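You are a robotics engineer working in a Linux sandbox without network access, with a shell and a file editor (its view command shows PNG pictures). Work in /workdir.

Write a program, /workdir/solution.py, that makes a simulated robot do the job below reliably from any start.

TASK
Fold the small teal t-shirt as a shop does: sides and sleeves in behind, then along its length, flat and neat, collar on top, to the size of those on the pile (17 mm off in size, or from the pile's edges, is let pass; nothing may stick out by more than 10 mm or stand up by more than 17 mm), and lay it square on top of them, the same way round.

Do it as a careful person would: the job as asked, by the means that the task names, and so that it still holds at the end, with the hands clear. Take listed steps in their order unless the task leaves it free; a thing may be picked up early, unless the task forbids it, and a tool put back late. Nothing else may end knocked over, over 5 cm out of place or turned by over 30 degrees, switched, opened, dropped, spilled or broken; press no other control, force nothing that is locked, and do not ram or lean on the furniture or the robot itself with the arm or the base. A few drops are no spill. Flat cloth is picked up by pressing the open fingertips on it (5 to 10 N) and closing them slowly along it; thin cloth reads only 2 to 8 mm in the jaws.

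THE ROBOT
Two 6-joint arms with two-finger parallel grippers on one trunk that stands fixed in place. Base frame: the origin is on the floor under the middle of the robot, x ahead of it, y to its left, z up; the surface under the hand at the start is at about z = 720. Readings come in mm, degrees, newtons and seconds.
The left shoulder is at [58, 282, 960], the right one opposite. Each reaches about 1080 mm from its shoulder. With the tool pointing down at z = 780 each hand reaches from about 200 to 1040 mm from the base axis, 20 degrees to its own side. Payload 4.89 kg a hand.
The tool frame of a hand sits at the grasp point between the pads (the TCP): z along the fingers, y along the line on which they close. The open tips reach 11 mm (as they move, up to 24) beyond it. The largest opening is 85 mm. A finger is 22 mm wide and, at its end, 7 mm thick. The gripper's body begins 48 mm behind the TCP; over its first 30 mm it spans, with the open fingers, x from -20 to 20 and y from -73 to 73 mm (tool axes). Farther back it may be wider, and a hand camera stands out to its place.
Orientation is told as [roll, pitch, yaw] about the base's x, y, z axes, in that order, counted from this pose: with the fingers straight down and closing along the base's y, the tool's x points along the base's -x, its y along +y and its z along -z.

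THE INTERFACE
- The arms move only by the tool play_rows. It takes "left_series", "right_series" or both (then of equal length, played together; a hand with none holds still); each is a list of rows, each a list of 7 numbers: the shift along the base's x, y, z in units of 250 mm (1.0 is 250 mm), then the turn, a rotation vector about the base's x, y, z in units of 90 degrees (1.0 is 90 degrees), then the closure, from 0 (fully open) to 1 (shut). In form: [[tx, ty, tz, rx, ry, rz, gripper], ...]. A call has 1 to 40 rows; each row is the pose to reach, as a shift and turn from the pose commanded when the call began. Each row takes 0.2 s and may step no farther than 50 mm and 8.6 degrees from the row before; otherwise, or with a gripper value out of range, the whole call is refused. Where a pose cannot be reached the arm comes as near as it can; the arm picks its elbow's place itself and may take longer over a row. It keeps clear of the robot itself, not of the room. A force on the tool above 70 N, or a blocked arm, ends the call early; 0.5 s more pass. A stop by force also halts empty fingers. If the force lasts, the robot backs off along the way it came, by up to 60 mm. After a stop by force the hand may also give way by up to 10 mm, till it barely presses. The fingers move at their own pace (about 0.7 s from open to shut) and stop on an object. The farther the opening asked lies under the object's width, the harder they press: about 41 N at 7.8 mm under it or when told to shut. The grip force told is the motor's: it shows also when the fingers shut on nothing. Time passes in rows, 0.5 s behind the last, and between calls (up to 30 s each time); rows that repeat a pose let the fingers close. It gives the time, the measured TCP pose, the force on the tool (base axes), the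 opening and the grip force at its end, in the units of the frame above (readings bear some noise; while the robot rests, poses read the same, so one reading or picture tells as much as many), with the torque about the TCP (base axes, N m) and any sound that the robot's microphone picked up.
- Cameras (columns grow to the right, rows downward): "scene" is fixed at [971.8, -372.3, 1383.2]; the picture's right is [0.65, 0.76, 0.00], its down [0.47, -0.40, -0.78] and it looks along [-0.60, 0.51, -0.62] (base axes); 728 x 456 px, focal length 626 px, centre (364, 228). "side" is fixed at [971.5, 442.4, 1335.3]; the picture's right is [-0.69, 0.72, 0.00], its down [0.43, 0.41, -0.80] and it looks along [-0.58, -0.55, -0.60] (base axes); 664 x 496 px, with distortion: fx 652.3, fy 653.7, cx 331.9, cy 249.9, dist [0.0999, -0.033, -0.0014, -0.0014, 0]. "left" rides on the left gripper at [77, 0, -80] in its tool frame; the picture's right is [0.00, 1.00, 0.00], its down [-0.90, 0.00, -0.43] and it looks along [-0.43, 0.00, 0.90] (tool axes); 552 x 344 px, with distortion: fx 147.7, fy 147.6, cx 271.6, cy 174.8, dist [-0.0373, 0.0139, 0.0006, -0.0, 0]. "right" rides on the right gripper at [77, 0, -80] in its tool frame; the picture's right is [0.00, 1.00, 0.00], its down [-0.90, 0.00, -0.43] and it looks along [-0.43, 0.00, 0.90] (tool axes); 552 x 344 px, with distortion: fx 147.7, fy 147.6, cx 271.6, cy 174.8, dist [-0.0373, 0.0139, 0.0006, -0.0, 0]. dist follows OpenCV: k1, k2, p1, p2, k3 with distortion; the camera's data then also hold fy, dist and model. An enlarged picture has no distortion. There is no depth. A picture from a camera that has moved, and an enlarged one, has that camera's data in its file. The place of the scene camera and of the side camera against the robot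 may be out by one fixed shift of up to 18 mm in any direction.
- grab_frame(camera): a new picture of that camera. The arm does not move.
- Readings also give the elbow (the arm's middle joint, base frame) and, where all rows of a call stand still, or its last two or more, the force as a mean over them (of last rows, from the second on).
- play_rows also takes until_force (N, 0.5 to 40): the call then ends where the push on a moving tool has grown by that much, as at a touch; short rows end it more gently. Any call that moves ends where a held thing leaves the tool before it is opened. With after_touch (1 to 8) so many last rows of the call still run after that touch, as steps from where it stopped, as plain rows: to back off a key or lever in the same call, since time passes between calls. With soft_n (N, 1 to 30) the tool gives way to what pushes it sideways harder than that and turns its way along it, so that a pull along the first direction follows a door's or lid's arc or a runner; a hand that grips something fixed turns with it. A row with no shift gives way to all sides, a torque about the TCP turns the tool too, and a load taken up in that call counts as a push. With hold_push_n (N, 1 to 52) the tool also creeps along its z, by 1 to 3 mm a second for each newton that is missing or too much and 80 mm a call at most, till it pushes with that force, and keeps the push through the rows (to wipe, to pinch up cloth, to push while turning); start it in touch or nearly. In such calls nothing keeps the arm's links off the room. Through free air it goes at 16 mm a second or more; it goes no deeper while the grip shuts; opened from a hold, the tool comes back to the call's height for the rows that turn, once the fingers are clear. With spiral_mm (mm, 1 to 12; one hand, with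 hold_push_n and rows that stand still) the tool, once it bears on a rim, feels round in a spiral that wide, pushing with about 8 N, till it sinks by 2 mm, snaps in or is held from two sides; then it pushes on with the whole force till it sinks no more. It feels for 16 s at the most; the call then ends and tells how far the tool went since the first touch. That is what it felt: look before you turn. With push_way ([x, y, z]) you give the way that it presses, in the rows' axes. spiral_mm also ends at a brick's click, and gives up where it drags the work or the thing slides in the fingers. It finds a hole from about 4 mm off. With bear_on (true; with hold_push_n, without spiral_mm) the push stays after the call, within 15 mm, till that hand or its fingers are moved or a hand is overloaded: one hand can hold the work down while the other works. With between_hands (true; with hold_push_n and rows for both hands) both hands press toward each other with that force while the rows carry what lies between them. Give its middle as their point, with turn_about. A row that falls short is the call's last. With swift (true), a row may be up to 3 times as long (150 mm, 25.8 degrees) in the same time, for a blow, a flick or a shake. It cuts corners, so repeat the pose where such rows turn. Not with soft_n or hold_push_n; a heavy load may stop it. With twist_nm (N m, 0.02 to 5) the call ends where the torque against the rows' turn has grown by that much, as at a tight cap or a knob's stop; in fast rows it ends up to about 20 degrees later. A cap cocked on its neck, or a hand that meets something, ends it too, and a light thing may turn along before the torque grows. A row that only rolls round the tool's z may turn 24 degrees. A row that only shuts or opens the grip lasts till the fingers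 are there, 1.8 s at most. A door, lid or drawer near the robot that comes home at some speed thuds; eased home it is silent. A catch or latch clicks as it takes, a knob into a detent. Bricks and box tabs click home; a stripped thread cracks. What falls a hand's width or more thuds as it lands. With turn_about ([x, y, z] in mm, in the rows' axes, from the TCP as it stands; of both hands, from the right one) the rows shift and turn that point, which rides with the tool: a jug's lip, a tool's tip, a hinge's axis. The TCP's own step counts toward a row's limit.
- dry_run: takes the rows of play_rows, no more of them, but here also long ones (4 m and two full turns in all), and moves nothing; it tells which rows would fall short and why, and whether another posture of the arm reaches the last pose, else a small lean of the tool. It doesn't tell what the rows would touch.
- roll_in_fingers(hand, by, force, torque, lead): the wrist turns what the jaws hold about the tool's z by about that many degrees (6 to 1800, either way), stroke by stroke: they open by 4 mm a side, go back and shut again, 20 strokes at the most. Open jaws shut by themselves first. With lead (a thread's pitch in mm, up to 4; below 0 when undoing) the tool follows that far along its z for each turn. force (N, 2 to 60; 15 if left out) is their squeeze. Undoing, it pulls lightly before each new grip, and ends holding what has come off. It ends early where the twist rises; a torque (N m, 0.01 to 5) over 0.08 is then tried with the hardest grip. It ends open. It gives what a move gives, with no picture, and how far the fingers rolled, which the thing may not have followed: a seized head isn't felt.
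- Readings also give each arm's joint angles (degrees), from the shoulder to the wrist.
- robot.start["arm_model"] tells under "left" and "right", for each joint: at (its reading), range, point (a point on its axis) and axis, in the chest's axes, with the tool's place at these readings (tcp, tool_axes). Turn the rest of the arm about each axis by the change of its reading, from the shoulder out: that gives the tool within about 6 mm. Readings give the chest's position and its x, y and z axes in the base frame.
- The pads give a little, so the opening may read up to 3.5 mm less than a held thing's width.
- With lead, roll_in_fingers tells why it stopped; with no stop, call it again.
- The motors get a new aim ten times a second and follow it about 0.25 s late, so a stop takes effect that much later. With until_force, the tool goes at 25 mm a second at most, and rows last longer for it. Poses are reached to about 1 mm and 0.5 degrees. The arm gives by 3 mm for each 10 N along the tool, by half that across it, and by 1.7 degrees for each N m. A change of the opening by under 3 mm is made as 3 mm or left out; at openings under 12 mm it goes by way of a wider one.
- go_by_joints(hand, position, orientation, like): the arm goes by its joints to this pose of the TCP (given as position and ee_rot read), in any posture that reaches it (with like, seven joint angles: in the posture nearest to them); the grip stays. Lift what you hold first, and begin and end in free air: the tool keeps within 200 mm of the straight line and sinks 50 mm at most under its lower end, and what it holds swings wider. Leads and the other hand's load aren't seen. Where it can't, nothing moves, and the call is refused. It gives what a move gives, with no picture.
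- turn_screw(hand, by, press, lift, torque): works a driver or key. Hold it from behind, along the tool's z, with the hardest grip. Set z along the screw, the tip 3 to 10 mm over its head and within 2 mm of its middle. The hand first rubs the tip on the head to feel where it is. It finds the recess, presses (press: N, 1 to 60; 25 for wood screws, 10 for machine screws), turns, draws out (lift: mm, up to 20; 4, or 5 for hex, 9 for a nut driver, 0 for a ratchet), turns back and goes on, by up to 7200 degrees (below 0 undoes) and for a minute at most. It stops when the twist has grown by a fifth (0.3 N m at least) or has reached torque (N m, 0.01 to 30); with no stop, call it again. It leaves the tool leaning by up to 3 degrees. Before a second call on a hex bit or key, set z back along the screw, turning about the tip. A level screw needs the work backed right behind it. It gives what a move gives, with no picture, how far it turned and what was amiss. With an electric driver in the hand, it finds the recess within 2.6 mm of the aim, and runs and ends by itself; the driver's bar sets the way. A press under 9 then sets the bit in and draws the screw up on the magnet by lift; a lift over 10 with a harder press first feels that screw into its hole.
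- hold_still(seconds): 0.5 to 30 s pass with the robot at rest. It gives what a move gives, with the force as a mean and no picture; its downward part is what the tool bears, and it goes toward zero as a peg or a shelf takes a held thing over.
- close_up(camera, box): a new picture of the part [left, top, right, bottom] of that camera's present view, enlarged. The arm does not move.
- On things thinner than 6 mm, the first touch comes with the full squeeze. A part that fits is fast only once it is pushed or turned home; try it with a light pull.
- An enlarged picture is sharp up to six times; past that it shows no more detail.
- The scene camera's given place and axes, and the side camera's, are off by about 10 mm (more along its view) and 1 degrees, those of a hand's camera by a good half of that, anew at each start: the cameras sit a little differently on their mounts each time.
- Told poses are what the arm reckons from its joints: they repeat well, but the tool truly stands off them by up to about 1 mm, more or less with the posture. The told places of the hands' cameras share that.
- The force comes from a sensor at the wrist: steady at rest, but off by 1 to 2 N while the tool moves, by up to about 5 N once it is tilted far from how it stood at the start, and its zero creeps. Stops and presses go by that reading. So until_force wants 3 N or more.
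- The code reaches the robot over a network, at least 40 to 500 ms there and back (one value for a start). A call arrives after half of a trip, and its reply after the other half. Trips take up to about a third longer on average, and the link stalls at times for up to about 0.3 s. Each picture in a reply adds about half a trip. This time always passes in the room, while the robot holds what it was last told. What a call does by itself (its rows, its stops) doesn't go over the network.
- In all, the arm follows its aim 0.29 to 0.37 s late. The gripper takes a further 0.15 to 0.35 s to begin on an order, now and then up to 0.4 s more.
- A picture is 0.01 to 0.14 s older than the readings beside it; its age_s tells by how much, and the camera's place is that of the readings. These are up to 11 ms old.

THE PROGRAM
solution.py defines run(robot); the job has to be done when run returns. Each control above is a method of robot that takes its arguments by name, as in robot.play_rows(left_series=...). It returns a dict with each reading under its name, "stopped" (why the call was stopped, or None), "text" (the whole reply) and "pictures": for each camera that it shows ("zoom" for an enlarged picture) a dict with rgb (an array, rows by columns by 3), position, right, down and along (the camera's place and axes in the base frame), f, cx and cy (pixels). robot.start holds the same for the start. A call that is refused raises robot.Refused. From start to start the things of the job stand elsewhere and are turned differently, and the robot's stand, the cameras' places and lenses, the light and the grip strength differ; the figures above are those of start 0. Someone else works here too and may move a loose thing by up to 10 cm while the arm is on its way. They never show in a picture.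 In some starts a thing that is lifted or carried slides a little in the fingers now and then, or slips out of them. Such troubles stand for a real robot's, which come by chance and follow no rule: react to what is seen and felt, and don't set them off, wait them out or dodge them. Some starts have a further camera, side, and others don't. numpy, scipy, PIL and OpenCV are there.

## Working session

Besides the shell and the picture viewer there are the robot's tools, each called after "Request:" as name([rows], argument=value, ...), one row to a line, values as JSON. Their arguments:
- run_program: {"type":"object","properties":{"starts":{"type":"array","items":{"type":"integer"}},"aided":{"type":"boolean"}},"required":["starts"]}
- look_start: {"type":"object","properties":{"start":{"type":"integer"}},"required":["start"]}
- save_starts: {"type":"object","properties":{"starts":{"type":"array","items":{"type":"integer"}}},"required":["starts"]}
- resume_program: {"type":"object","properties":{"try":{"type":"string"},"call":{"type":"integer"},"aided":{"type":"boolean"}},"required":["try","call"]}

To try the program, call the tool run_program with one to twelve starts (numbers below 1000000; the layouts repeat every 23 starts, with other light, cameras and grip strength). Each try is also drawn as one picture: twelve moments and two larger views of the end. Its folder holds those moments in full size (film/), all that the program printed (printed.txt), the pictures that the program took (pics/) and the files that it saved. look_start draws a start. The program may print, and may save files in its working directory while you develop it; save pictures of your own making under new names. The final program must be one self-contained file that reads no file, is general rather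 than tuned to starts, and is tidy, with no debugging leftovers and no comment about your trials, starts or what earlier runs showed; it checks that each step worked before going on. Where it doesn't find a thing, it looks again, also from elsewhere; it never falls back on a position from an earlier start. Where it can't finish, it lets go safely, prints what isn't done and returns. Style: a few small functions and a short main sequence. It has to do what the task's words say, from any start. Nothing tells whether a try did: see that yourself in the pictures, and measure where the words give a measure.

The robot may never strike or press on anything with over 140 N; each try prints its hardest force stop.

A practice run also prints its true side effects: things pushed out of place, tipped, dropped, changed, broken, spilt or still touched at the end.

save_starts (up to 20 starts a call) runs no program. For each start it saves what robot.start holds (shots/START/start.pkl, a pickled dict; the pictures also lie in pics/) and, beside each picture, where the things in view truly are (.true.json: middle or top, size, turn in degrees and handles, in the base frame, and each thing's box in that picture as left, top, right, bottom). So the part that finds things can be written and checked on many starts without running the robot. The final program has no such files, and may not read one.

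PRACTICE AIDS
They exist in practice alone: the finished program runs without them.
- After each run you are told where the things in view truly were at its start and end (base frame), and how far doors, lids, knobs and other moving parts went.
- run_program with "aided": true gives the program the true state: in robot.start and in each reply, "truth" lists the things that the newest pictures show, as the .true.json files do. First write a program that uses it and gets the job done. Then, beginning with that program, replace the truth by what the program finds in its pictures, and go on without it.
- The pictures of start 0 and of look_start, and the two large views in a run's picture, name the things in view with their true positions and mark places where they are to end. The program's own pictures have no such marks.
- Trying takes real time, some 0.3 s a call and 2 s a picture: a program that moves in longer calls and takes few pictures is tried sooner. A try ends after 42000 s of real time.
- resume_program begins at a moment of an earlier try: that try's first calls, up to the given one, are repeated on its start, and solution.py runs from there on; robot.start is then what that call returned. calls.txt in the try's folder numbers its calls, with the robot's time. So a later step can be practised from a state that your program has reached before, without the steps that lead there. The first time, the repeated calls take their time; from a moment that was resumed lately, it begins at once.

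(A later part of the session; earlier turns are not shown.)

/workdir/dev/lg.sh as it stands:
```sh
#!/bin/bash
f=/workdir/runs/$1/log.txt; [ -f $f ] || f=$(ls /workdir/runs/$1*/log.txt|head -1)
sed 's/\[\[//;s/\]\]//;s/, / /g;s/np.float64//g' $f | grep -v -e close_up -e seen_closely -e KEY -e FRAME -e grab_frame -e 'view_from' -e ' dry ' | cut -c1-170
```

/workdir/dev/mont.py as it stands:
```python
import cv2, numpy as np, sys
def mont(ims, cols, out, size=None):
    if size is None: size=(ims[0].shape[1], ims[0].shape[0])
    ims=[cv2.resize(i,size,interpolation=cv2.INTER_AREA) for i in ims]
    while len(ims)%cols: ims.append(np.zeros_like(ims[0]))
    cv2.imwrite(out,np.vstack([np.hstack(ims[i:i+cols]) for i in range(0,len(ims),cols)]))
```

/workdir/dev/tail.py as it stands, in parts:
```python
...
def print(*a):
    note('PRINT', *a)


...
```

```bash
cd /workdir/dev; for s in 84 112 73 52; do echo ==== $s; ./lg.sh 025_start$s | sed -n '/fold_length/,$p' | grep -v pat | cut -c1-200 | head -60; done
```

```text
==== 84
104 [4660s t=211.2] fold>fold_length>pinch>approach l[425 10 109 -94 -8 -9] F[0.1 -0.2 -0.2] w34.7 r[431 -84 109 71 5 44] F[-0.7 -0.8 -0.1] w35.2  
107 [4686s t=213.1] fold>fold_length>pinch>touch_down l[431 10 2 -94 -8 -9] F[-0.9 -0.8 4.3] w34.7 r[430 -84 4 72 5 44] F[-1.2 -2.2 8.7] w35.2  
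      T 424 -28 17] [421 -48 27] [77 -16 25] [69 -13 21 neck [18 -16 2] open 0.49 top 762.0
   = touch_down {'left': 4.5 'right': 8.799999999999999}
108 [4748s t=215.1] fold>fold_length>pinch l[416 11 16 -94 -8 -9] F[-0.2 -0.3 -1.0] w3.2 r[416 -83 15 71 5 44] F[-0.8 -1.0 -0.1] w2.9  
      T 409 -25 33] [419 -46 35] [80 -17 26] [71 -14 21 neck [19 -17 2] open 0.48 top 763.0
109 [4894s t=218.6] fold>fold_length>turn_over l[112 23 27 -94 34 -12] F[0.7 -0.4 -0.1] w3.2 r[102 -70 25 71 35 7] F[0.3 -0.1 1.5] w2.9  
      T 85 3 28] [93 -45 39] [79 -18 25] [72 -13 20 neck [19 -17 2] open 0.28 top 768.0
110 [4970s t=220.9] fold>fold_length>let_go l[78 26 96 -94 34 -12] F[1.0 -0.1 -1.1] w28.0 r[68 -68 95 71 35 7] F[0.2 -0.6 0.1] w28.0  
      T 78 -1 24] [83 -43 39] [78 -17 24] [71 -13 20 neck [19 -17 2] open 0.28 top 769.0
   = look_at_pile Box(centre=([ 272.72 -383.36]) axis=([0.83 0.55]) length=(226.45482827437365) width=(186.40185727888922))
   = hold -4 45 65 -14 66 0
115 [5010s t=234.0] bring_in_reach>slide_pile>approach l[249 386 300 0 3 -6] F[0.4 -0.3 -0.4] w84.8 r[273 -404 121 33 3 -6] F[0.1 0.3 0.8] w85.1  
116 [5013s t=235.4] bring_in_reach>slide_pile r[273 -405 85 33 3 -9] F[-0.3 0.0 0.3] w85.1  
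117 [5022s t=238.5] bring_in_reach>slide_pile r[273 -405 54 33 1 -7] F[0.0 0.4 0.9] w85.1 stopped in row 13 (right hand): the force on the tool change 
118 [5045s t=241.3] bring_in_reach>slide_pile r[273 -365 45 33 1 -7] F[-0.6 -3.3 6.3] w84.8  
119 [5053s t=242.4] bring_in_reach>slide_pile r[273 -364 102 34 1 -8] F[-0.1 0.7 0.1] w85.1  
   = look_at_pile Box(centre=([ 277.63 -354.19]) axis=([0.86 0.51]) length=(226.64718800016092) width=(186.97148670517257))
122 [5069s t=247.8] bring_in_reach>slide_pile>approach l[249 385 300 0 -3 0] F[0.2 -0.7 -0.3] w84.8 r[280 -359 119 31 -3 0] F[0.2 0.5 0.5] w85.1  
123 [5071s t=248.8] bring_in_reach>slide_pile r[280 -360 84 31 0 0] F[0.2 0.1 0.6] w85.1  
124 [5083s t=252.2] bring_in_reach>slide_pile r[279 -360 49 31 0 0] F[0.2 0.5 0.3] w85.1 stopped in row 14 (right hand): the force on the tool change 
125 [5101s t=254.1] bring_in_reach>slide_pile r[276 -348 45 31 0 0] F[0.3 -3.1 5.1] w86.1  
126 [5110s t=255.3] bring_in_reach>slide_pile r[274 -346 102 31 0 0] F[0.2 0.1 -0.4] w85.1  
   = look_at_pile Box(centre=([ 274.3  -344.44]) axis=([0.86 0.51]) length=(226.41745361543065) width=(186.97199337867536))
   = packet Box(centre=array([128.6593644  -24.81550144]) axis=array([ 0.99774515 -0.06711643]) length=(249.32129067423568) width=(176.6800856779758)) Box(centre=array([ 
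   = hold -4 45 40 -14 66 0
129 [5134s t=262.9] stack>stack>lift_packet>pinch>approach l[244 28 109 -94 -10 -13] F[0.1 -0.1 0.0] w40.8 r[235 -98 107 86 -9 -2] F[-0.1 0.1 0.6] w40.8  
130 [5176s t=264.6] stack>lift_packet>pinch>touch_down l[244 27 3 -94 -10 -13] F[-1.1 -1.1 8.1] w41.3 r[236 -99 2 86 -9 -2] F[-0.9 -2.0 11.6] w41.6  
      T 80 -1 23] [84 -42 40] [78 -16 24] [72 -13 20 neck [20 -17 2] open 0.29 top 769.0
   = touch_down {'left': 8.1 'right': 11.0}
131 [5290s t=266.9] stack>stack>lift_packet>pinch l[244 27 16 -94 -10 -13] F[0.0 -0.9 -0.5] w5.6 r[235 -98 13 86 -10 -3] F[-0.3 1.0 -0.2] w6.4  
      T 93 1 23] [98 -42 40] [91 -15 24] [84 -12 20 neck [32 -14 2] open 0.27 top 769.0
132 [5400s t=269.9] stack>stack>lift_packet l[161 33 322 -94 -1 -14] F[-0.4 -0.5 -1.0] w5.6 r[153 -93 319 86 0 -4] F[-0.1 0.3 -0.3] w6.4  
      T 146 16 162] [132 -55 165] [145 -26 152] [154 -16 143 neck [172 -34 97] open 0.08 top 1062.0
133 [5723s t=277.6] stack>stack l[154 -339 82 -65 43 -12] F[1.1 0.1 -0.9] w5.1 r[218 -447 79 120 24 -9] F[0.6 0.6 0.9] w6.1  
      T 283 -283 68] [293 -373 74] [328 -316 65] [335 -294 65 neck [385 -295 61] open 0.29 top 823.0
136 [5807s t=279.8] stack>stack>let_go l[124 -356 152 -65 42 -11] F[0.6 -0.2 -0.7] w25.9 r[189 -466 149 120 24 -9] F[0.5 -0.2 0.2] w25.9  
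      T 284 -283 67] [293 -373 73] [328 -315 64] [335 -294 64 neck [385 -295 61] open 0.31 top 819.0
      T 284 -283 67] [293 -373 73] [328 -315 64] [335 -294 64 neck [385 -297 62] open 0.31 top 817.0
      T 284 -283 67] [293 -373 73] [328 -315 65] [335 -294 64 neck [385 -297 62] open 0.32 top 816.0
      T 284 -283 67] [293 -372 72] [328 -315 65] [335 -294 64 neck [385 -297 62] open 0.32 top 814.0
      T 285 -283 67] [293 -372 72] [328 -315 65] [335 -294 64 neck [385 -297 62] open 0.32 top 814.0
PRINT Not done: the shirt lies on the pile but is off the pile's size or edges
147 [6013s t=302.1] _run_code>withdraw l[249 385 301 0 0 0] F[-0.1 -0.8 -0.6] w85.1 r[249 -384 298 0 0 0] F[0.2 0.4 0.2] w85.1  
==== 112
105 [5787s t=248.0] fold>fold_length>pinch>approach l[400 44 109 -90 -6 -16] F[1.0 1.5 0.2] w35.3 r[404 -53 110 60 12 45] F[-2.2 2.7 1.2] w35.3  
108 [5815s t=251.2] fold>fold_length>pinch>touch_down l[397 44 2 -90 -7 -11] F[-0.2 0.9 5.0] w35.3 r[406 -52 4 60 14 46] F[-2.7 1.4 8.8] w35.3  
      T 396 18 19] [384 -5 29] [38 -10 28] [62 -56 10 neck [-16 -9 -11] open 0.49 top 760.0
   = touch_down {'left': 4.8 'right': 7.6000000000000005}
109 [5877s t=253.5] fold>fold_length>pinch l[383 45 16 -90 -7 -11] F[1.2 1.0 -0.4] w3.1 r[392 -51 16 60 14 46] F[-1.8 2.6 0.5] w3.7  
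      T 376 22 33] [386 2 29] [40 -10 28] [64 -56 10 neck [-16 -7 -8] open 0.49 top 760.0
110 [5993s t=257.4] fold>fold_length>turn_over l[75 43 26 -90 35 -9] F[0.3 1.4 1.4] w3.1 r[69 -54 26 60 35 9] F[-0.2 0.6 1.6] w3.7  
      T 66 25 41] [39 -12 26] [38 -8 25] [62 -56 4 neck [-16 -6 -9] open 0.27 top 766.0
111 [6068s t=260.0] fold>fold_length>let_go l[41 43 97 -90 35 -9] F[1.0 1.7 0.8] w28.5 r[35 -54 96 60 35 9] F[-0.6 0.2 0.5] w27.6  
      T 34 20 23] [35 -10 24] [34 -7 21] [62 -57 7 neck [-16 -6 -9] open 0.27 top 774.0
      T 34 21 23] [35 -10 24] [34 -7 21] [62 -57 7 neck [-16 -6 -9] open 0.27 top 774.0
   = look_at_pile Box(centre=([ 229.71 -353.92]) axis=([ 0.98 -0.19]) length=(226.29636701926947) width=(183.74914244690711))
   = hold 5 45 0 -5 66 0
   = packet Box(centre=array([88.994 -6.   ]) axis=array([1. 0.]) length=(236.01200000000244) width=(170.0)) Box(centre=array([ 229.71118789 -353.92175075]) axis=array([ 
   = hold 5 45 0 -5 66 0
116 [6115s t=276.9] stack>stack>lift_packet>pinch>approach l[194 57 110 -90 -9 -5] F[0.4 1.3 -0.2] w41.5 r[195 -69 109 90 -9 5] F[-0.1 0.7 0.2] w41.2  
117 [6148s t=279.0] stack>lift_packet>pinch>touch_down l[194 57 2 -89 -9 -5] F[0.5 0.8 6.9] w41.5 r[195 -69 2 90 -9 5] F[-0.7 0.4 6.8] w41.5  
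      T 35 21 22] [36 -9 24] [35 -7 21] [62 -57 7 neck [-16 -5 -8] open 0.27 top 770.0
   = touch_down {'left': 7.1000000000000005 'right': 6.6}
118 [6239s t=281.3] stack>stack>lift_packet>pinch l[194 58 16 -90 -9 -5] F[0.4 0.2 0.2] w7.1 r[195 -69 15 90 -9 5] F[-0.2 1.4 -0.4] w5.9  
      T 47 21 19] [47 -9 22] [46 -8 20] [73 -57 7 neck [-8 -3 2] open 0.26 top 764.0
119 [6345s t=284.6] stack>stack>lift_packet l[118 57 322 -90 0 -5] F[0.3 1.0 -0.5] w7.1 r[119 -69 322 90 0 5] F[-0.1 1.1 -0.9] w5.9  
      T 105 41 167] [97 -20 162] [96 -15 156] [124 -55 185 neck [124 -2 104] open 0.08 top 1069.0
120 [6592s t=292.6] stack>stack l[149 -275 82 -103 43 -14] F[1.1 1.6 1.1] w7.1 r[125 -400 82 81 45 -3] F[0.2 -0.4 1.1] w5.9  
      T 264 -310 73] [260 -379 66] [290 -382 65] [262 -411 81 neck [346 -373 62] open 0.28 top 821.0
123 [6691s t=296.2] stack>stack>let_go l[116 -268 152 -103 43 -14] F[0.5 2.2 1.0] w26.4 r[92 -394 152 81 45 -3] F[-0.3 -0.9 1.0] w26.0  
      T 265 -310 71] [260 -379 66] [290 -383 64] [263 -411 80 neck [347 -374 62] open 0.29 top 822.0
      T 265 -310 71] [260 -379 66] [290 -383 64] [264 -411 80 neck [347 -374 62] open 0.29 top 822.0
      T 266 -312 71] [260 -379 65] [290 -383 64] [264 -411 80 neck [346 -374 62] open 0.29 top 821.0
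      T 267 -312 70] [261 -379 65] [290 -383 63] [265 -412 79 neck [346 -374 62] open 0.29 top 821.0
      T 267 -312 70] [261 -379 65] [290 -383 63] [264 -411 77 neck [347 -375 62] open 0.29 top 821.0
PRINT Not done: the shirt lies on the pile but is off the pile's size or edges
134 [6835s t=319.1] _run_code>withdraw l[250 384 300 0 0 0] F[0.3 0.6 0.3] w85.2 r[250 -385 300 0 0 0] F[-0.3 0.4 0.2] w85.2  
==== 73
106 [5033s t=212.3] fold>fold_length>pinch>approach l[442 64 110 -72 4 -41] F[-3.0 -0.4 2.2] w35.2 r[445 -37 110 63 9 43] F[0.5 1.9 1.3] w34.8  
109 [5058s t=214.2] fold>fold_length>pinch>touch_down l[445 64 3 -72 4 -42] F[-3.9 -0.4 8.6] w35.2 r[448 -38 3 63 10 44] F[0.1 1.4 8.2] w34.8  
      T 445 20 27] [426 3 19] [79 -21 30] [113 -63 19 neck [23 -7 2] open 0.49 top 768.0
   = touch_down {'left': 6.3999999999999995 'right': 6.8999999999999995}
110 [5125s t=216.3] fold>fold_length>pinch l[431 64 16 -72 4 -42] F[-3.0 -0.3 1.6] w3.5 r[434 -38 16 63 10 44] F[0.2 1.9 0.7] w3.3  
      T 448 19 35] [429 1 27] [87 -20 29] [121 -64 18 neck [31 -6 2] open 0.48 top 768.0
111 [5277s t=220.1] fold>fold_length>turn_over l[33 40 27 -72 36 -7] F[-0.4 -0.3 0.2] w3.3 r[41 -61 26 63 35 11] F[0.8 2.1 1.3] w3.3  
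      T 20 1 47] [13 -20 31] [80 -19 18] [119 -64 15 neck [30 -5 2] open 0.23 top 767.0
112 [5365s t=222.6] fold>fold_length>let_go l[-1 39 97 -72 36 -7] F[-0.3 0.6 -0.8] w28.4 r[7 -63 96 63 34 11] F[0.7 0.4 0.0] w27.9  
      T -9 -5 -20] [-7 -20 -5] [80 -18 19] [119 -63 16 neck [30 -6 2] open 0.27 top 764.0
      T -10 -5 -19] [-7 -20 -5] [81 -18 19] [119 -63 16 neck [30 -6 2] open 0.27 top 764.0
   = look_at_pile Box(centre=([ 221.27 -370.98]) axis=([ 1.  -0.1]) length=(226.7856583123487) width=(185.31562354920757))
   = hold 5 45 0 -23 78 0
   = packet Box(centre=array([93.48293599 -7.39563498]) axis=array([0.99861783 0.05255883]) length=(224.14226770310503) width=(172.50085495888044)) Box(centre=array([ 221
   = hold 5 45 0 -23 78 0
117 [5432s t=237.6] stack>stack>lift_packet>pinch>approach l[189 70 110 -87 -8 -24] F[-2.1 -0.4 1.0] w41.6 r[196 -66 109 93 -9 4] F[0.2 0.2 -0.2] w40.7  
118 [5480s t=239.4] stack>lift_packet>pinch>touch_down l[190 70 3 -87 -7 -24] F[-2.4 -1.2 6.3] w41.6 r[197 -65 2 93 -9 5] F[0.3 0.3 7.6] w41.1  
      T -11 -4 -18] [-7 -21 -3] [83 -20 20] [120 -65 13 neck [31 -6 2] open 0.27 top 751.0
   = touch_down {'left': 5.3 'right': 7.8}
119 [5649s t=242.3] stack>stack>lift_packet>pinch l[189 70 17 -87 -7 -24] F[-1.9 -1.1 0.5] w6.8 r[196 -66 15 93 -9 5] F[0.6 1.3 -0.3] w5.9  
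      T -10 -5 -9] [4 -30 1] [93 -24 20] [132 -67 13 neck [40 -10 2] open 0.25 top 763.0
120 [5754s t=245.2] stack>stack>lift_packet l[119 66 324 -87 1 -23] F[-2.1 -0.4 0.3] w6.8 r[127 -70 323 93 -1 5] F[0.5 1.6 -1.1] w5.9  
      T 101 32 110] [103 -26 131] [108 -21 212] [125 -67 245 neck [140 -6 156] open 0.08 top 1069.0
121 [6068s t=253.4] stack>stack l[140 -292 84 -105 40 -30] F[-1.7 -0.3 1.1] w6.4 r[127 -427 83 86 45 1] F[1.8 0.5 0.3] w5.9  
      T 348 -342 75] [317 -409 76] [242 -391 69] [211 -436 78 neck [302 -382 71] open 0.27 top 823.0
      T 348 -342 75] [317 -409 76] [241 -391 69] [210 -436 78 neck [302 -382 71] open 0.27 top 823.0
      T 348 -342 75] [317 -409 76] [241 -391 69] [210 -435 78 neck [302 -382 71] open 0.27 top 823.0
124 [6132s t=255.5] stack>stack>let_go l[107 -289 154 -105 39 -30] F[-1.7 0.6 0.5] w26.0 r[93 -424 153 86 45 1] F[1.1 -0.2 -0.1] w26.0  
      T 348 -342 75] [317 -409 76] [242 -391 69] [211 -435 79 neck [302 -382 71] open 0.27 top 817.0
      T 348 -342 75] [317 -409 76] [242 -391 69] [210 -435 79 neck [301 -383 70] open 0.27 top 814.0
      T 348 -342 75] [317 -409 76] [242 -391 69] [210 -436 79 neck [300 -383 70] open 0.28 top 814.0
      T 348 -341 75] [317 -409 76] [242 -391 69] [210 -436 79 neck [300 -383 70] open 0.28 top 814.0
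134 [6302s t=274.4] _run_code>withdraw l[250 384 301 0 0 0] F[-0.9 -0.2 -0.1] w84.7 r[250 -386 300 0 0 0] F[0.3 0.7 0.2] w85.1  
==== 52
118 [5374s t=237.3] fold>fold_length>pinch>approach l[450 -2 108 -96 -8 -8] F[-0.2 0.1 -0.1] w34.6 r[440 -105 109 84 -2 41] F[-0.1 -0.8 1.1] w35.3  
121 [5402s t=239.2] fold>fold_length>pinch>touch_down l[447 0 1 -96 -8 -8] F[-1.3 -0.5 4.9] w34.6 r[436 -103 2 84 -2 39] F[-1.6 -0.6 8.0] w35.6  
      T 430 -45 18] [433 -62 9] [77 -38 17] [77 26 18 neck [23 -13 2] open 0.49 top 752.0
   = touch_down {'left': 5.0 'right': 6.9}
122 [5468s t=241.2] fold>fold_length>pinch l[434 1 15 -96 -8 -8] F[-0.6 0.9 0.2] w3.3 r[422 -101 16 83 -3 39] F[-1.2 -0.3 0.8] w3.3  
      T 429 -41 32] [436 -64 22] [79 -39 17] [78 25 19 neck [24 -13 2] open 0.48 top 759.0
123 [5625s t=245.2] fold>fold_length>turn_over l[50 37 26 -97 34 -13] F[-1.5 0.5 -0.1] w3.3 r[37 -66 25 83 36 4] F[-0.9 0.8 1.3] w3.3  
      T 33 -10 12] [39 -26 30] [76 -37 9] [77 25 14 neck [24 -13 2] open 0.25 top 763.0
124 [5710s t=248.1] fold>fold_length>let_go l[16 41 95 -96 25 -10] F[-1.4 0.0 -0.1] w28.4 r[4 -62 96 83 27 7] F[-1.3 0.9 0.0] w28.1  
      T 36 -10 4] [28 -28 18] [76 -37 10] [77 26 16 neck [24 -13 2] open 0.25 top 761.0
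   = look_at_pile Box(centre=([ 319.3  -352.63]) axis=([ 1.   -0.06]) length=(226.33048767295506) width=(186.50565994540938))
   = hold 5 45 0 -5 66 0
   = packet Box(centre=array([118.32332297 -22.46518279]) axis=array([ 0.99353135 -0.11355819]) length=(217.81006735356374) width=(171.41074894376794)) Box(centre=array([
   = hold 5 45 0 -5 66 0
129 [5756s t=264.1] stack>stack>lift_packet>pinch>approach l[221 30 108 -96 -10 -4] F[-0.1 0.7 0.3] w40.9 r[205 -97 109 83 -8 6] F[-0.6 -0.8 0.9] w40.9  
130 [5794s t=265.8] stack>lift_packet>pinch>touch_down l[221 30 2 -96 -10 -4] F[-0.5 -1.7 8.8] w40.9 r[206 -98 2 83 -8 6] F[-0.8 -2.0 8.8] w41.2  
      T 38 -10 4] [28 -27 18] [77 -37 10] [79 27 16 neck [24 -12 2] open 0.25 top 754.0
   = touch_down {'left': 8.5 'right': 7.9}
131 [5890s t=267.9] stack>stack>lift_packet>pinch l[221 30 15 -96 -9 -4] F[-0.4 0.2 0.0] w6.3 r[206 -97 15 83 -8 6] F[-1.1 -0.5 0.8] w6.3  
      T 53 -6 4] [41 -30 17] [89 -36 10] [94 29 17 neck [36 -8 2] open 0.23 top 761.0
132 [5992s t=270.8] stack>stack>lift_packet l[155 38 325 -97 -1 -5] F[-0.5 0.2 -0.6] w6.3 r[140 -90 325 83 0 4] F[-0.3 -0.1 0.1] w6.3  
      T 134 -4 151] [118 -46 151] [138 -46 184] [141 22 179 neck [152 -27 128] open 0.08 top 1070.0
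133 [6312s t=279.6] stack>stack l[278 -288 107 -95 42 -8] F[-1.6 0.2 -0.9] w5.9 r[269 -416 108 89 43 3] F[-0.4 2.2 0.7] w5.9  
      T 417 -331 67] [416 -386 64] [390 -386 75] [397 -313 73 neck [444 -364 43] open 0.23 top 847.0
134 [6367s t=280.9] stack>stack l[238 -285 86 -95 44 -8] F[-1.5 0.5 -0.4] w5.9 r[230 -414 86 89 45 3] F[-0.4 1.4 0.4] w5.9  
      T 403 -329 71] [403 -386 64] [372 -386 76] [381 -312 76 neck [428 -369 64] open 0.26 top 825.0
137 [6431s t=283.0] stack>stack>let_go l[204 -283 155 -95 44 -8] F[-1.8 0.8 -0.6] w26.1 r[196 -412 155 89 45 3] F[-0.8 1.6 0.9] w26.1  
      T 404 -329 71] [403 -386 64] [373 -386 76] [381 -312 76 neck [428 -369 64] open 0.27 top 816.0
      T 404 -329 71] [403 -386 64] [373 -386 76] [381 -312 75 neck [428 -369 64] open 0.27 top 816.0
      T 404 -328 71] [402 -386 64] [373 -387 76] [381 -311 75 neck [426 -369 64] open 0.27 top 814.0
      T 404 -327 70] [402 -386 64] [373 -387 75] [381 -311 72 neck [427 -369 64] open 0.27 top 814.0
148 [6599s t=301.8] _run_code>withdraw l[249 385 299 0 0 0] F[0.2 -0.7 0.6] w85.1 r[249 -386 299 0 0 0] F[-0.4 0.0 0.7] w85.1  
```

```bash
cd /workdir/dev; for s in 84 112 73 52; do grep -n "close_up" ../runs/025_start$s/log.txt | grep 'look>view' | cut -c1-100 | tail -5; done; python3 lk.py 025 -3,-2 1.5 4 84 112 73 52 89 2>&1 | tail -3; python3 lk.py 025 -3,-2 1.5 4 84 112 73 52
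```

```text
148:83 close_up left fold_sides>fold_side>fold_side>look>view_from
164:91 close_up right fold_sides>fold_side>fold_side>look>view_from
185:103 close_up right fold_sides>fold_side>fold_side>look>view_from
202:112 close_up left fold>fold_length>look>view_from
252:146 close_up right check_result>look>view_from
154:84 close_up left fold_sides>fold_side>fold_side>look>view_from
170:93 close_up right fold_sides>fold_side>fold_side>look>view_from
189:104 close_up right fold_sides>fold_side>fold_side>look>view_from
207:113 close_up left fold>fold_length>look>view_from
241:133 close_up right check_result>look>view_from
151:83 close_up left fold_sides>fold_side>fold_side>look>view_from
169:93 close_up right fold_sides>fold_side>fold_side>look>view_from
190:105 close_up right fold_sides>fold_side>fold_side>look>view_from
208:114 close_up left fold>fold_length>look>view_from
242:133 close_up right check_result>look>view_from
180:97 close_up left fold_sides>fold_side>fold_side>look>view_from
196:105 close_up right fold_sides>fold_side>fold_side>look>view_from
217:117 close_up right fold_sides>fold_side>fold_side>look>view_from
234:126 close_up left fold>fold_length>look>view_from
269:147 close_up right check_result>look>view_from
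    L=open(d+'/log.txt').read(); o,ang,m=json.loads(re.findall(r'FRAME (.*)',L)[-1])
      ~~~~^^^^^^^^^^^^^^
FileNotFoundError: [Errno 2] No such file or directory: '../runs/025_start89/log.txt'
```

View /workdir/dev/v.png

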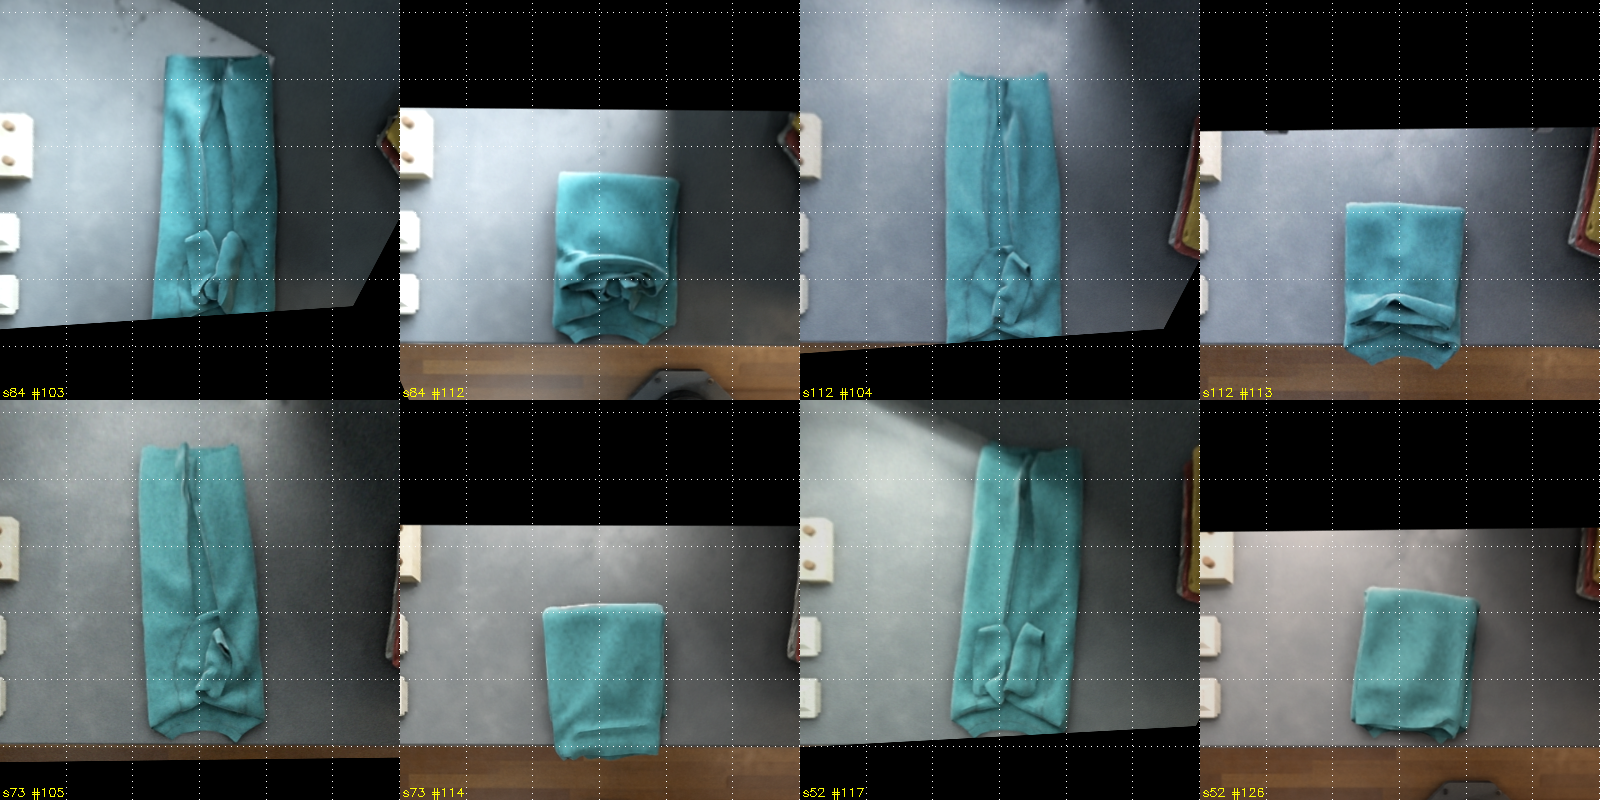

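```bash
cd /workdir/dev; cat > lf.py <<'E'
import re,glob,sys,numpy as np
def nums(s): return np.array([float(x) for x in re.findall(r'-?\d+\.?\d*',s)])
for run in sys.argv[1:]:
  for d in sorted(glob.glob(f'../runs/{run}_start*'),key=lambda d:int(d.split('start')[1])):
    L=open(d+'/log.txt').read().split('\n')
    idx=[i for i,l in enumerate(L) if 'fold_length>turn_over' in l]
    if not idx: continue
    i=idx[-1]
    H=lambda l:[nums(x) for x in re.findall(r'[lr]\[(.*?)\] F',l)]
    def T(i):
        for l in L[i+1:i+3]:
            if l.startswith('      T'):
                m=re.match(r'\s+T (\[\[.*?\]\]) neck (\[.*?\])',l); return np.array(eval(m[1])+[eval(m[2])])
    j=max(k for k in range(i) if re.search(r'fold_length>pinch ',L[k])); t=max(k for k in range(i) if 'fold_length>pinch>touch_down' in L[k])
    g=min(k for k in range(i,len(L)) if 'fold_length>let_go' in L[k])
    a,b=H(L[j]),H(L[i]); 
    if len(a)<2: continue
    pk=[l for l in L if '= packet' in l]
    if not pk: continue
    p=nums(pk[0].replace('float64',''))[:6]; far=p[0]+p[2]*p[4]/2
    cre=(a[0][0]+a[1][0]+b[0][0]+b[1][0])/4
    T0,T1,T2,T3=T(t),T(j),T(i),T(g)
    if T1 is None or T2 is None or T3 is None: continue
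    print(run,d.split('start')[1].rjust(3),'yaw',a[0][3],a[1][3],'slant',a[0][5],a[1][5],'| aim-neck %3.0f far-neck %3.0f far-aim %3.0f len %3.0f'%(cre-T3[4][0],far-T3[4][0],far-cre,p[4]),'drag',None if T0 is None else T1[4][0]-T0[4][0],'hand %3.0f'%((b[0][0]+b[1][0])/2),'hem',T2[:2,0],T2[:2,2],'->',T3[:2,0],T3[:2,2],'neck',T3[4][0])
E
python3 lf.py 022 023 024 025 | sed 's/\.0 / /g'; python3 end.py 025 | cut -c1-200
```

```text
s52  size 225 x 183 | near  -2 far  -2 left -10 right   4 | L [-10 -10 -10 -10 -10] R [-2  0  2  4  6] shoulders 104 105 hem (83 30)(84 -28) neck (108 -9) top 32
s53  size 228 x 196 | near  -6 far   4 left  -0 right   8 | L [-12 -14  -8  -4   0] R [-12  -6  -2   6   8] shoulders 107 114 hem (109 51)(90 -57) neck (111 -16) top 35
63 no end ['PRINT Beginning anew: the shirt slipped from the fingers', 'PRINT Not done: the hem does not lie open']
s73  size 241 x 189 | near   2 far  10 left  -5 right   6 | L [-10 -16 -14 -12  -4] R [2 0 2 4 4] shoulders 116  99 hem (123 42)(99 -28) neck (79 -4) top 32
s78  size 237 x 201 | near   2 far   6 left   6 right   6 | L [-6  0  0  4  8] R [-12  -8   0   4   0] shoulders 105 103 hem (97 41)(65 -64) neck (108 33) top 31
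s80  size 228 x 186 | near  -2 far   2 left -14 right  10 | L [-18 -20 -18 -14 -12] R [ 0  0  4  8 12] shoulders 107 111 hem (93 6)(81 -37) neck (113 -18) top 36
s82  size 239 x 191 | near   6 far   4 left   0 right   2 | L [ 0  0  0  0 -4] R [-6 -4 -2  2  2] shoulders 105 103 hem (64 30)(73 -50) neck (107 6) top 32
s84  size 256 x 211 | near  16 far  12 left   8 right  14 | L [  0   4   8 -10 -12] R [-8  0  6 12 16] shoulders 126 117 hem (40 47)(2 -33) neck (119 -15) top 32
s105 size 229 x 202 | near  -6 far   5 left  18 right  -5 | L [-2  4 10 18 14] R [-12  -8  -4  -4  -4] shoulders 108 111 hem (100 78)(93 -22) neck (104 20) top 32
s112 size 248 x 186 | near   8 far  12 left  -0 right  -2 | L [-10  -8  -6  -4  -2] R [-2 -2 -4 -4 -6] shoulders 110 120 hem (28 48)(35 -18) neck (118 1) top 39
s133 size 227 x 204 | near   8 far -10 left  30 right -14 | L [14 18 22 32 18] R [-24 -22 -18 -14 -22] shoulders 105  74 hem (76 107)(57 -31) neck (95 15) top 43
s156 size 234 x 225 | near   4 far   0 left  26 right  10 | L [ 4 12 22 26 26] R [-6  0  6  8  8] shoulders 103  93 hem (84 97)(76 -55) neck (99 -27) top 40Traceback (most recent call last):
  File "/workdir/dev/lf.py", line 14, in <module>
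    j=max(k for k in range(i) if re.search(r'fold_length>pinch ',L[k])); t=max(k for k in range(i) if 'fold_length>pinch>touch_down' in L[k])
                                                                           ~~~^^^^^^^^^^^^^^^^^^^^^^^^^^^^^^^^^^^^^^^^^^^^^^^^^^^^^^^^^^^^^^^
ValueError: max() iterable argument is empty
```

```bash
cd /workdir/dev; sed -i "s/t=max(k for k in range(i) if 'fold_length>pinch>touch_down' in L\[k\])/t=max([k for k in range(i) if 'fold_length>pinch>touch_down' in L[k]] or [j-1])/" lf.py; python3 lf.py 022 023 024 025 | sed 's/\.0 / /g'; for r in 023 024; do python3 end.py $r | cut -c1-200; done
```

```text
022  26 yaw -92 88 slant -19 45 | aim-neck 207 far-neck 201 far-aim  -6 len 215 drag 0 hand  81 hem [68 78] [19 23] -> [69 69] [5 5] neck 68
022  28 yaw -86 93 slant -9 44 | aim-neck 209 far-neck 199 far-aim -10 len 220 drag 0 hand  35 hem [ 6 40] [34 38] -> [ 0 12] [2 4] neck 16
022  30 yaw -75 45 slant -38 36 | aim-neck 213 far-neck 196 far-aim -17 len 217 drag 0 hand  41 hem [34 30] [32 34] -> [1 1] [2 2] neck 21
022  31 yaw -92 88 slant -9 24 | aim-neck 217 far-neck 209 far-aim  -8 len 220 drag 0 hand  60 hem [45 46] [27 23] -> [38 42] [4 3] neck 32
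022  32 yaw -86 49 slant -9 44 | aim-neck 213 far-neck 193 far-aim -20 len 222 drag 0 hand  16 hem [ 8 -2] [47 35] -> [-24 -29] [-12 -18] neck -13
022  34 yaw -94 86 slant -15 10 | aim-neck 209 far-neck 202 far-aim  -7 len 216 drag 0 hand 126 hem [109 104] [24 34] -> [106 101] [5 3] neck 105
022  35 yaw -79 86 slant -29 33 | aim-neck 214 far-neck 203 far-aim -11 len 217 drag 0 hand  46 hem [31 31] [26 29] -> [18 24] [4 4] neck 24
022  37 yaw -89 91 slant -9 30 | aim-neck 210 far-neck 204 far-aim  -7 len 218 drag 0 hand  78 hem [60 76] [22 27] -> [62 67] [4 7] neck 58
022  38 yaw -89 46 slant -9 40 | aim-neck 213 far-neck 195 far-aim -18 len 217 drag 0 hand  58 hem [51 44] [50 30] -> [3 6] [ 3 19] neck 25
022  43 yaw -84 66 slant -11 47 | aim-neck 216 far-neck 206 far-aim -10 len 214 drag 0 hand  32 hem [ 9 28] [40 25] -> [-1 20] [5 6] neck -6
022  44 yaw -94 86 slant -8 9 | aim-neck 216 far-neck 210 far-aim  -6 len 218 drag 0 hand  44 hem [29 20] [27 26] -> [25 23] [3 4] neck 13
022 276 yaw -91 89 slant -23 38 | aim-neck 216 far-neck 209 far-aim  -8 len 219 drag 0 hand  94 hem [93 84] [30 25] -> [70 75] [18  5] neck 61
023  24 yaw -89 91 slant -9 21 | aim-neck 217 far-neck 213 far-aim  -4 len 228 drag 0 hand  98 hem [80 92] [34 20] -> [74 89] [4 7] neck 68
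023  25 yaw -88 92 slant -9 34 | aim-neck 219 far-neck 214 far-aim  -5 len 226 drag 0 hand  96 hem [79 93] [39 10] -> [70 94] [10  6] neck 60
023  29 yaw -90 75 slant -9 37 | aim-neck 216 far-neck 208 far-aim  -8 len 219 drag 0 hand  53 hem [27 37] [16 16] -> [32 38] [4 3] neck 23
023  36 yaw -74 32 slant -41 34 | aim-neck 214 far-neck 181 far-aim -32 len 210 drag 0 hand  15 hem [-6 -3] [46 40] -> [-21 -23] [-35 -35] neck -10
023  39 yaw -87 78 slant -9 37 | aim-neck 216 far-neck 207 far-aim  -9 len 219 drag 0 hand  52 hem [25 34] [26 14] -> [26 30] [4 3] neck 23
023  40 yaw -90 90 slant -9 9 | aim-neck 226 far-neck 223 far-aim  -3 len 227 drag 0 hand  30 hem [11 19] [27 16] -> [ 8 21] [14 15] neck -18
023  42 yaw -90 90 slant -31 31 | aim-neck 211 far-neck 201 far-aim -10 len 217 drag 0 hand  89 hem [70 73] [16 15] -> [64 71] [6 5] neck 68
023  45 yaw -89 91 slant -22 45 | aim-neck 215 far-neck 211 far-aim  -4 len 224 drag 0 hand  46 hem [24 31] [27 10] -> [20 32] [6 4] neck 18
023  66 yaw -86 49 slant -10 41 | aim-neck 216 far-neck 195 far-aim -21 len 208 drag 0 hand  16 hem [ -8 -12] [41  4] -> [-23 -12] [-9 -5] neck -13
024  47 yaw -92 88 slant -9 20 | aim-neck 218 far-neck -66 far-aim -283 len   1 drag 1 hand 105 hem [88 89] [30 25] -> [89 87] [5 3] neck 72
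024  48 yaw -87 78 slant -9 33 | aim-neck 213 far-neck 202 far-aim -11 len 214 drag None hand 102 hem [87 98] [25 41] -> [83 71] [4 4] neck 77
024  50 yaw -64 71 slant -35 42 | aim-neck 217 far-neck 199 far-aim -18 len 222 drag 1 hand  46 hem [40 20] [36 20] -> [ 1 14] [2 3] neck 19
024  54 yaw -90 90 slant -9 30 | aim-neck 212 far-neck 206 far-aim  -6 len 215 drag 4 hand  53 hem [33 37] [30  7] -> [28 37] [11  4] neck 31
024  57 yaw -90 90 slant -9 9 | aim-neck 215 far-neck 209 far-aim  -6 len 223 drag 0 hand  98 hem [81 83] [30 13] -> [79 89] [4 4] neck 70
024  61 yaw -89 62 slant -9 44 | aim-neck 238 far-neck 221 far-aim -18 len 234 drag None hand  92 hem [76 64] [45 31] -> [48 52] [ 6 10] neck 16
024  65 yaw -92 88 slant -39 29 | aim-neck 209 far-neck 205 far-aim  -4 len 220 drag 2 hand  80 hem [72 70] [15 16] -> [68 66] [4 5] neck 64
024  89 yaw -91 59 slant -9 40 | aim-neck 236 far-neck 212 far-aim -23 len 230 drag 0 hand  52 hem [28 35] [37 20] -> [10 19] [14 24] neck -18
025  52 yaw -96 83 slant -8 39 | aim-neck 212 far-neck 203 far-aim  -9 len 218 drag 1 hand  44 hem [33 39] [12 30] -> [36 28] [ 4 18] neck 24
025  53 yaw -90 60 slant -45 41 | aim-neck 218 far-neck 205 far-aim -13 len 214 drag None hand  28 hem [23 13] [25 11] -> [ 3 12] [18  4] neck -2
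025  73 yaw -72 63 slant -42 44 | aim-neck 205 far-neck 175 far-aim -29 len 224 drag 8 hand  37 hem [20 13] [47 31] -> [-9 -7] [-20  -5] neck 30
025  78 yaw -87 63 slant -9 45 | aim-neck 208 far-neck 198 far-aim -10 len 214 drag 0 hand   4 hem [-21  -3] [35  7] -> [-28  -1] [-12   8] neck -17
025  80 yaw -93 87 slant -9 9 | aim-neck 221 far-neck 211 far-aim -10 len 220 drag None hand 100 hem [83 92] [25  6] -> [83 92] [10  6] neck 63
025  82 yaw -59 31 slant -34 34 | aim-neck 249 far-neck 217 far-aim -33 len 228 drag 2 hand  90 hem [91 64] [46 42] -> [36 28] [34 29] neck -2
025  84 yaw -94 71 slant -9 44 | aim-neck 242 far-neck 234 far-aim  -8 len 249 drag 1 hand 107 hem [85 93] [28 39] -> [78 83] [24 39] neck 19
025 105 yaw -75 45 slant -46 36 | aim-neck 215 far-neck 190 far-aim -25 len 211 drag 0 hand  13 hem [ 16 -23] [37 18] -> [-19 -19] [-27 -14] neck -13
025 112 yaw -90 60 slant -11 46 | aim-neck 246 far-neck 223 far-aim -23 len 236 drag 0 hand  72 hem [66 39] [41 26] -> [34 35] [23 24] neck -16
025 133 yaw -29 91 slant -30 9 | aim-neck 160 far-neck 129 far-aim -32 len 193 drag -1 hand -40 hem [-50 -60] [25 15] -> [-33 -29] [-82 -38] neck -3
025 156 yaw -29 91 slant -32 9 | aim-neck 179 far-neck 152 far-aim -27 len 200 drag 0 hand -28 hem [-36 -31] [31 32] -> [-25 -25] [-57 -50] neck -12
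s24  size 237 x 191 | near   2 far   6 left  -4 right   6 | L [-8 -4 -4 -6 -6] R [-4 -4  0  6  6] shoulders 111 105 hem (99 41)(74 -49) neck (114 4) top 39
s25  size 236 x 183 | near  -2 far  10 left  -6 right  -0 | L [-4 -4 -4 -4 -6] R [-2 -2 -2  0 -2] shoulders 117 120 hem (90 1)(63 -30) neck (117 0) top 43
27 no end ['PRINT Beginning anew: the shirt slipped from the fingers', 'PRINT Not done: the hem does not lie open']
s29  size 225 x 178 | near  -2 far  -2 left  -6 right  -4 | L [-10 -10  -6  -6  -8] R [-6 -6 -6 -4 -4] shoulders 105 109 hem (79 9)(78 -30) neck (104 0) top 37
s36  size 224 x 200 | near -10 far   4 left   6 right   6 | L [-6 -2  0  4  6] R [0 2 2 4 6] shoulders 114 111 hem (109 38)(107 -39) neck (100 4) top 34
s39  size 229 x 190 | near  -6 far   6 left  -8 right  10 | L [ -6 -10 -12 -14 -16] R [-2 -2  4 10 10] shoulders 110 108 hem (85 12)(84 -51) neck (110 -14) top 37
s40  size 228 x 193 | near  -8 far   8 left  10 right  -6 | L [-2  0  4 10 12] R [-6 -6 -8 -6 -8] shoulders 113 123 hem (80 46)(64 -31) neck (121 5) top 34
41 no end ['PRINT Not done: the left hand does not reach the cloth']
s42  size 227 x 195 | near  -2 far  -0 left  -1 right   8 | L [ -8 -12  -8  -4   0] R [-8 -4  0  4  8] shoulders 107 107 hem (105 47)(78 -28) neck (106 -5) top 31
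s45  size 234 x 197 | near  -2 far   6 left   2 right   6 | L [-2 -4 -4  2  4] R [-2  0  2  6  6] shoulders 110 111 hem (104 47)(84 -48) neck (113 0) top 33
64 no end ['PRINT Not done: the left hand does not reach the cloth']
s66  size 226 x 185 | near  -8 far   4 left   2 right  -6 | L [-16  -8  -4   2   4] R [-10  -8  -6  -6  -8] shoulders 115 110 hem (100 20)(90 -25) neck (108 18) top 36
s47  size 231 x 200 | near   2 far   0 left   0 right  10 | L [-6 -2 -2  0  0] R [-6  0  6 10 10] shoulders 103 106 hem (79 19)(77 -39) neck (103 -9) top 34
s48  size 233 x 201 | near  -2 far   6 left   8 right   4 | L [ 4  4  4  8 10] R [-4 -4 -2  2  4] shoulders 108 111 hem (95 41)(103 -42) neck (106 9) top 32
s50  size 228 x 191 | near  -2 far   2 left  -4 right   6 | L [-4 -6 -4 -2 -4] R [-4 -2  2  6  6] shoulders 107 106 hem (114 39)(87 -48) neck (103 -8) top 35
s54  size 224 x 197 | near -10 far   6 left  10 right  -2 | L [-2 -2  0  6 10] R [-14 -14  -8  -4   0] shoulders 112 107 hem (113 54)(93 -31) neck (114 -4) top 35
55 no end ['PRINT Not done: the pile was not found']
s57  size 226 x 195 | near  -4 far   0 left  -4 right  10 | L [-16  -8  -6  -2  -8] R [-2  2  6 10 10] shoulders 105 109 hem (78 49)(75 -32) neck (109 -15) top 34
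59 no end ['PRINT Beginning anew: the cloth could not be pinched', 'PRINT Not done: an arm was stopped while carrying the shirt']
s61  size 257 x 196 | near  28 far   0 left  11 right  -4 | L [-4  2  8 12  4] R [-10  -6  -4  -4  -6] shoulders  97 101 hem (23 33)(58 -57) neck (95 21) top 31
s65  size 227 x 205 | near  -6 far   4 left  12 right   4 | L [ 0  4  8 12 12] R [-4  0  2  4  4] shoulders 106 110 hem (103 72)(94 -50) neck (108 -1) top 29
87 no end ['PRINT Beginning anew: the shirt does not lie flat', 'PRINT Not done: an arm was stopped while carrying the shirt']
s89  size 236 x 193 | near  -0 far   8 left  -6 right  10 | L [-16 -14 -14 -12  -6] R [ 8  6  8 10 10] shoulders 117 119 hem (52 29)(37 -32) neck (124 -9) top 36
110 no end ['PRINT Beginning anew: the shirt does not lie flat', 'PRINT Not done: an arm was stopped while carrying the shirt']
```

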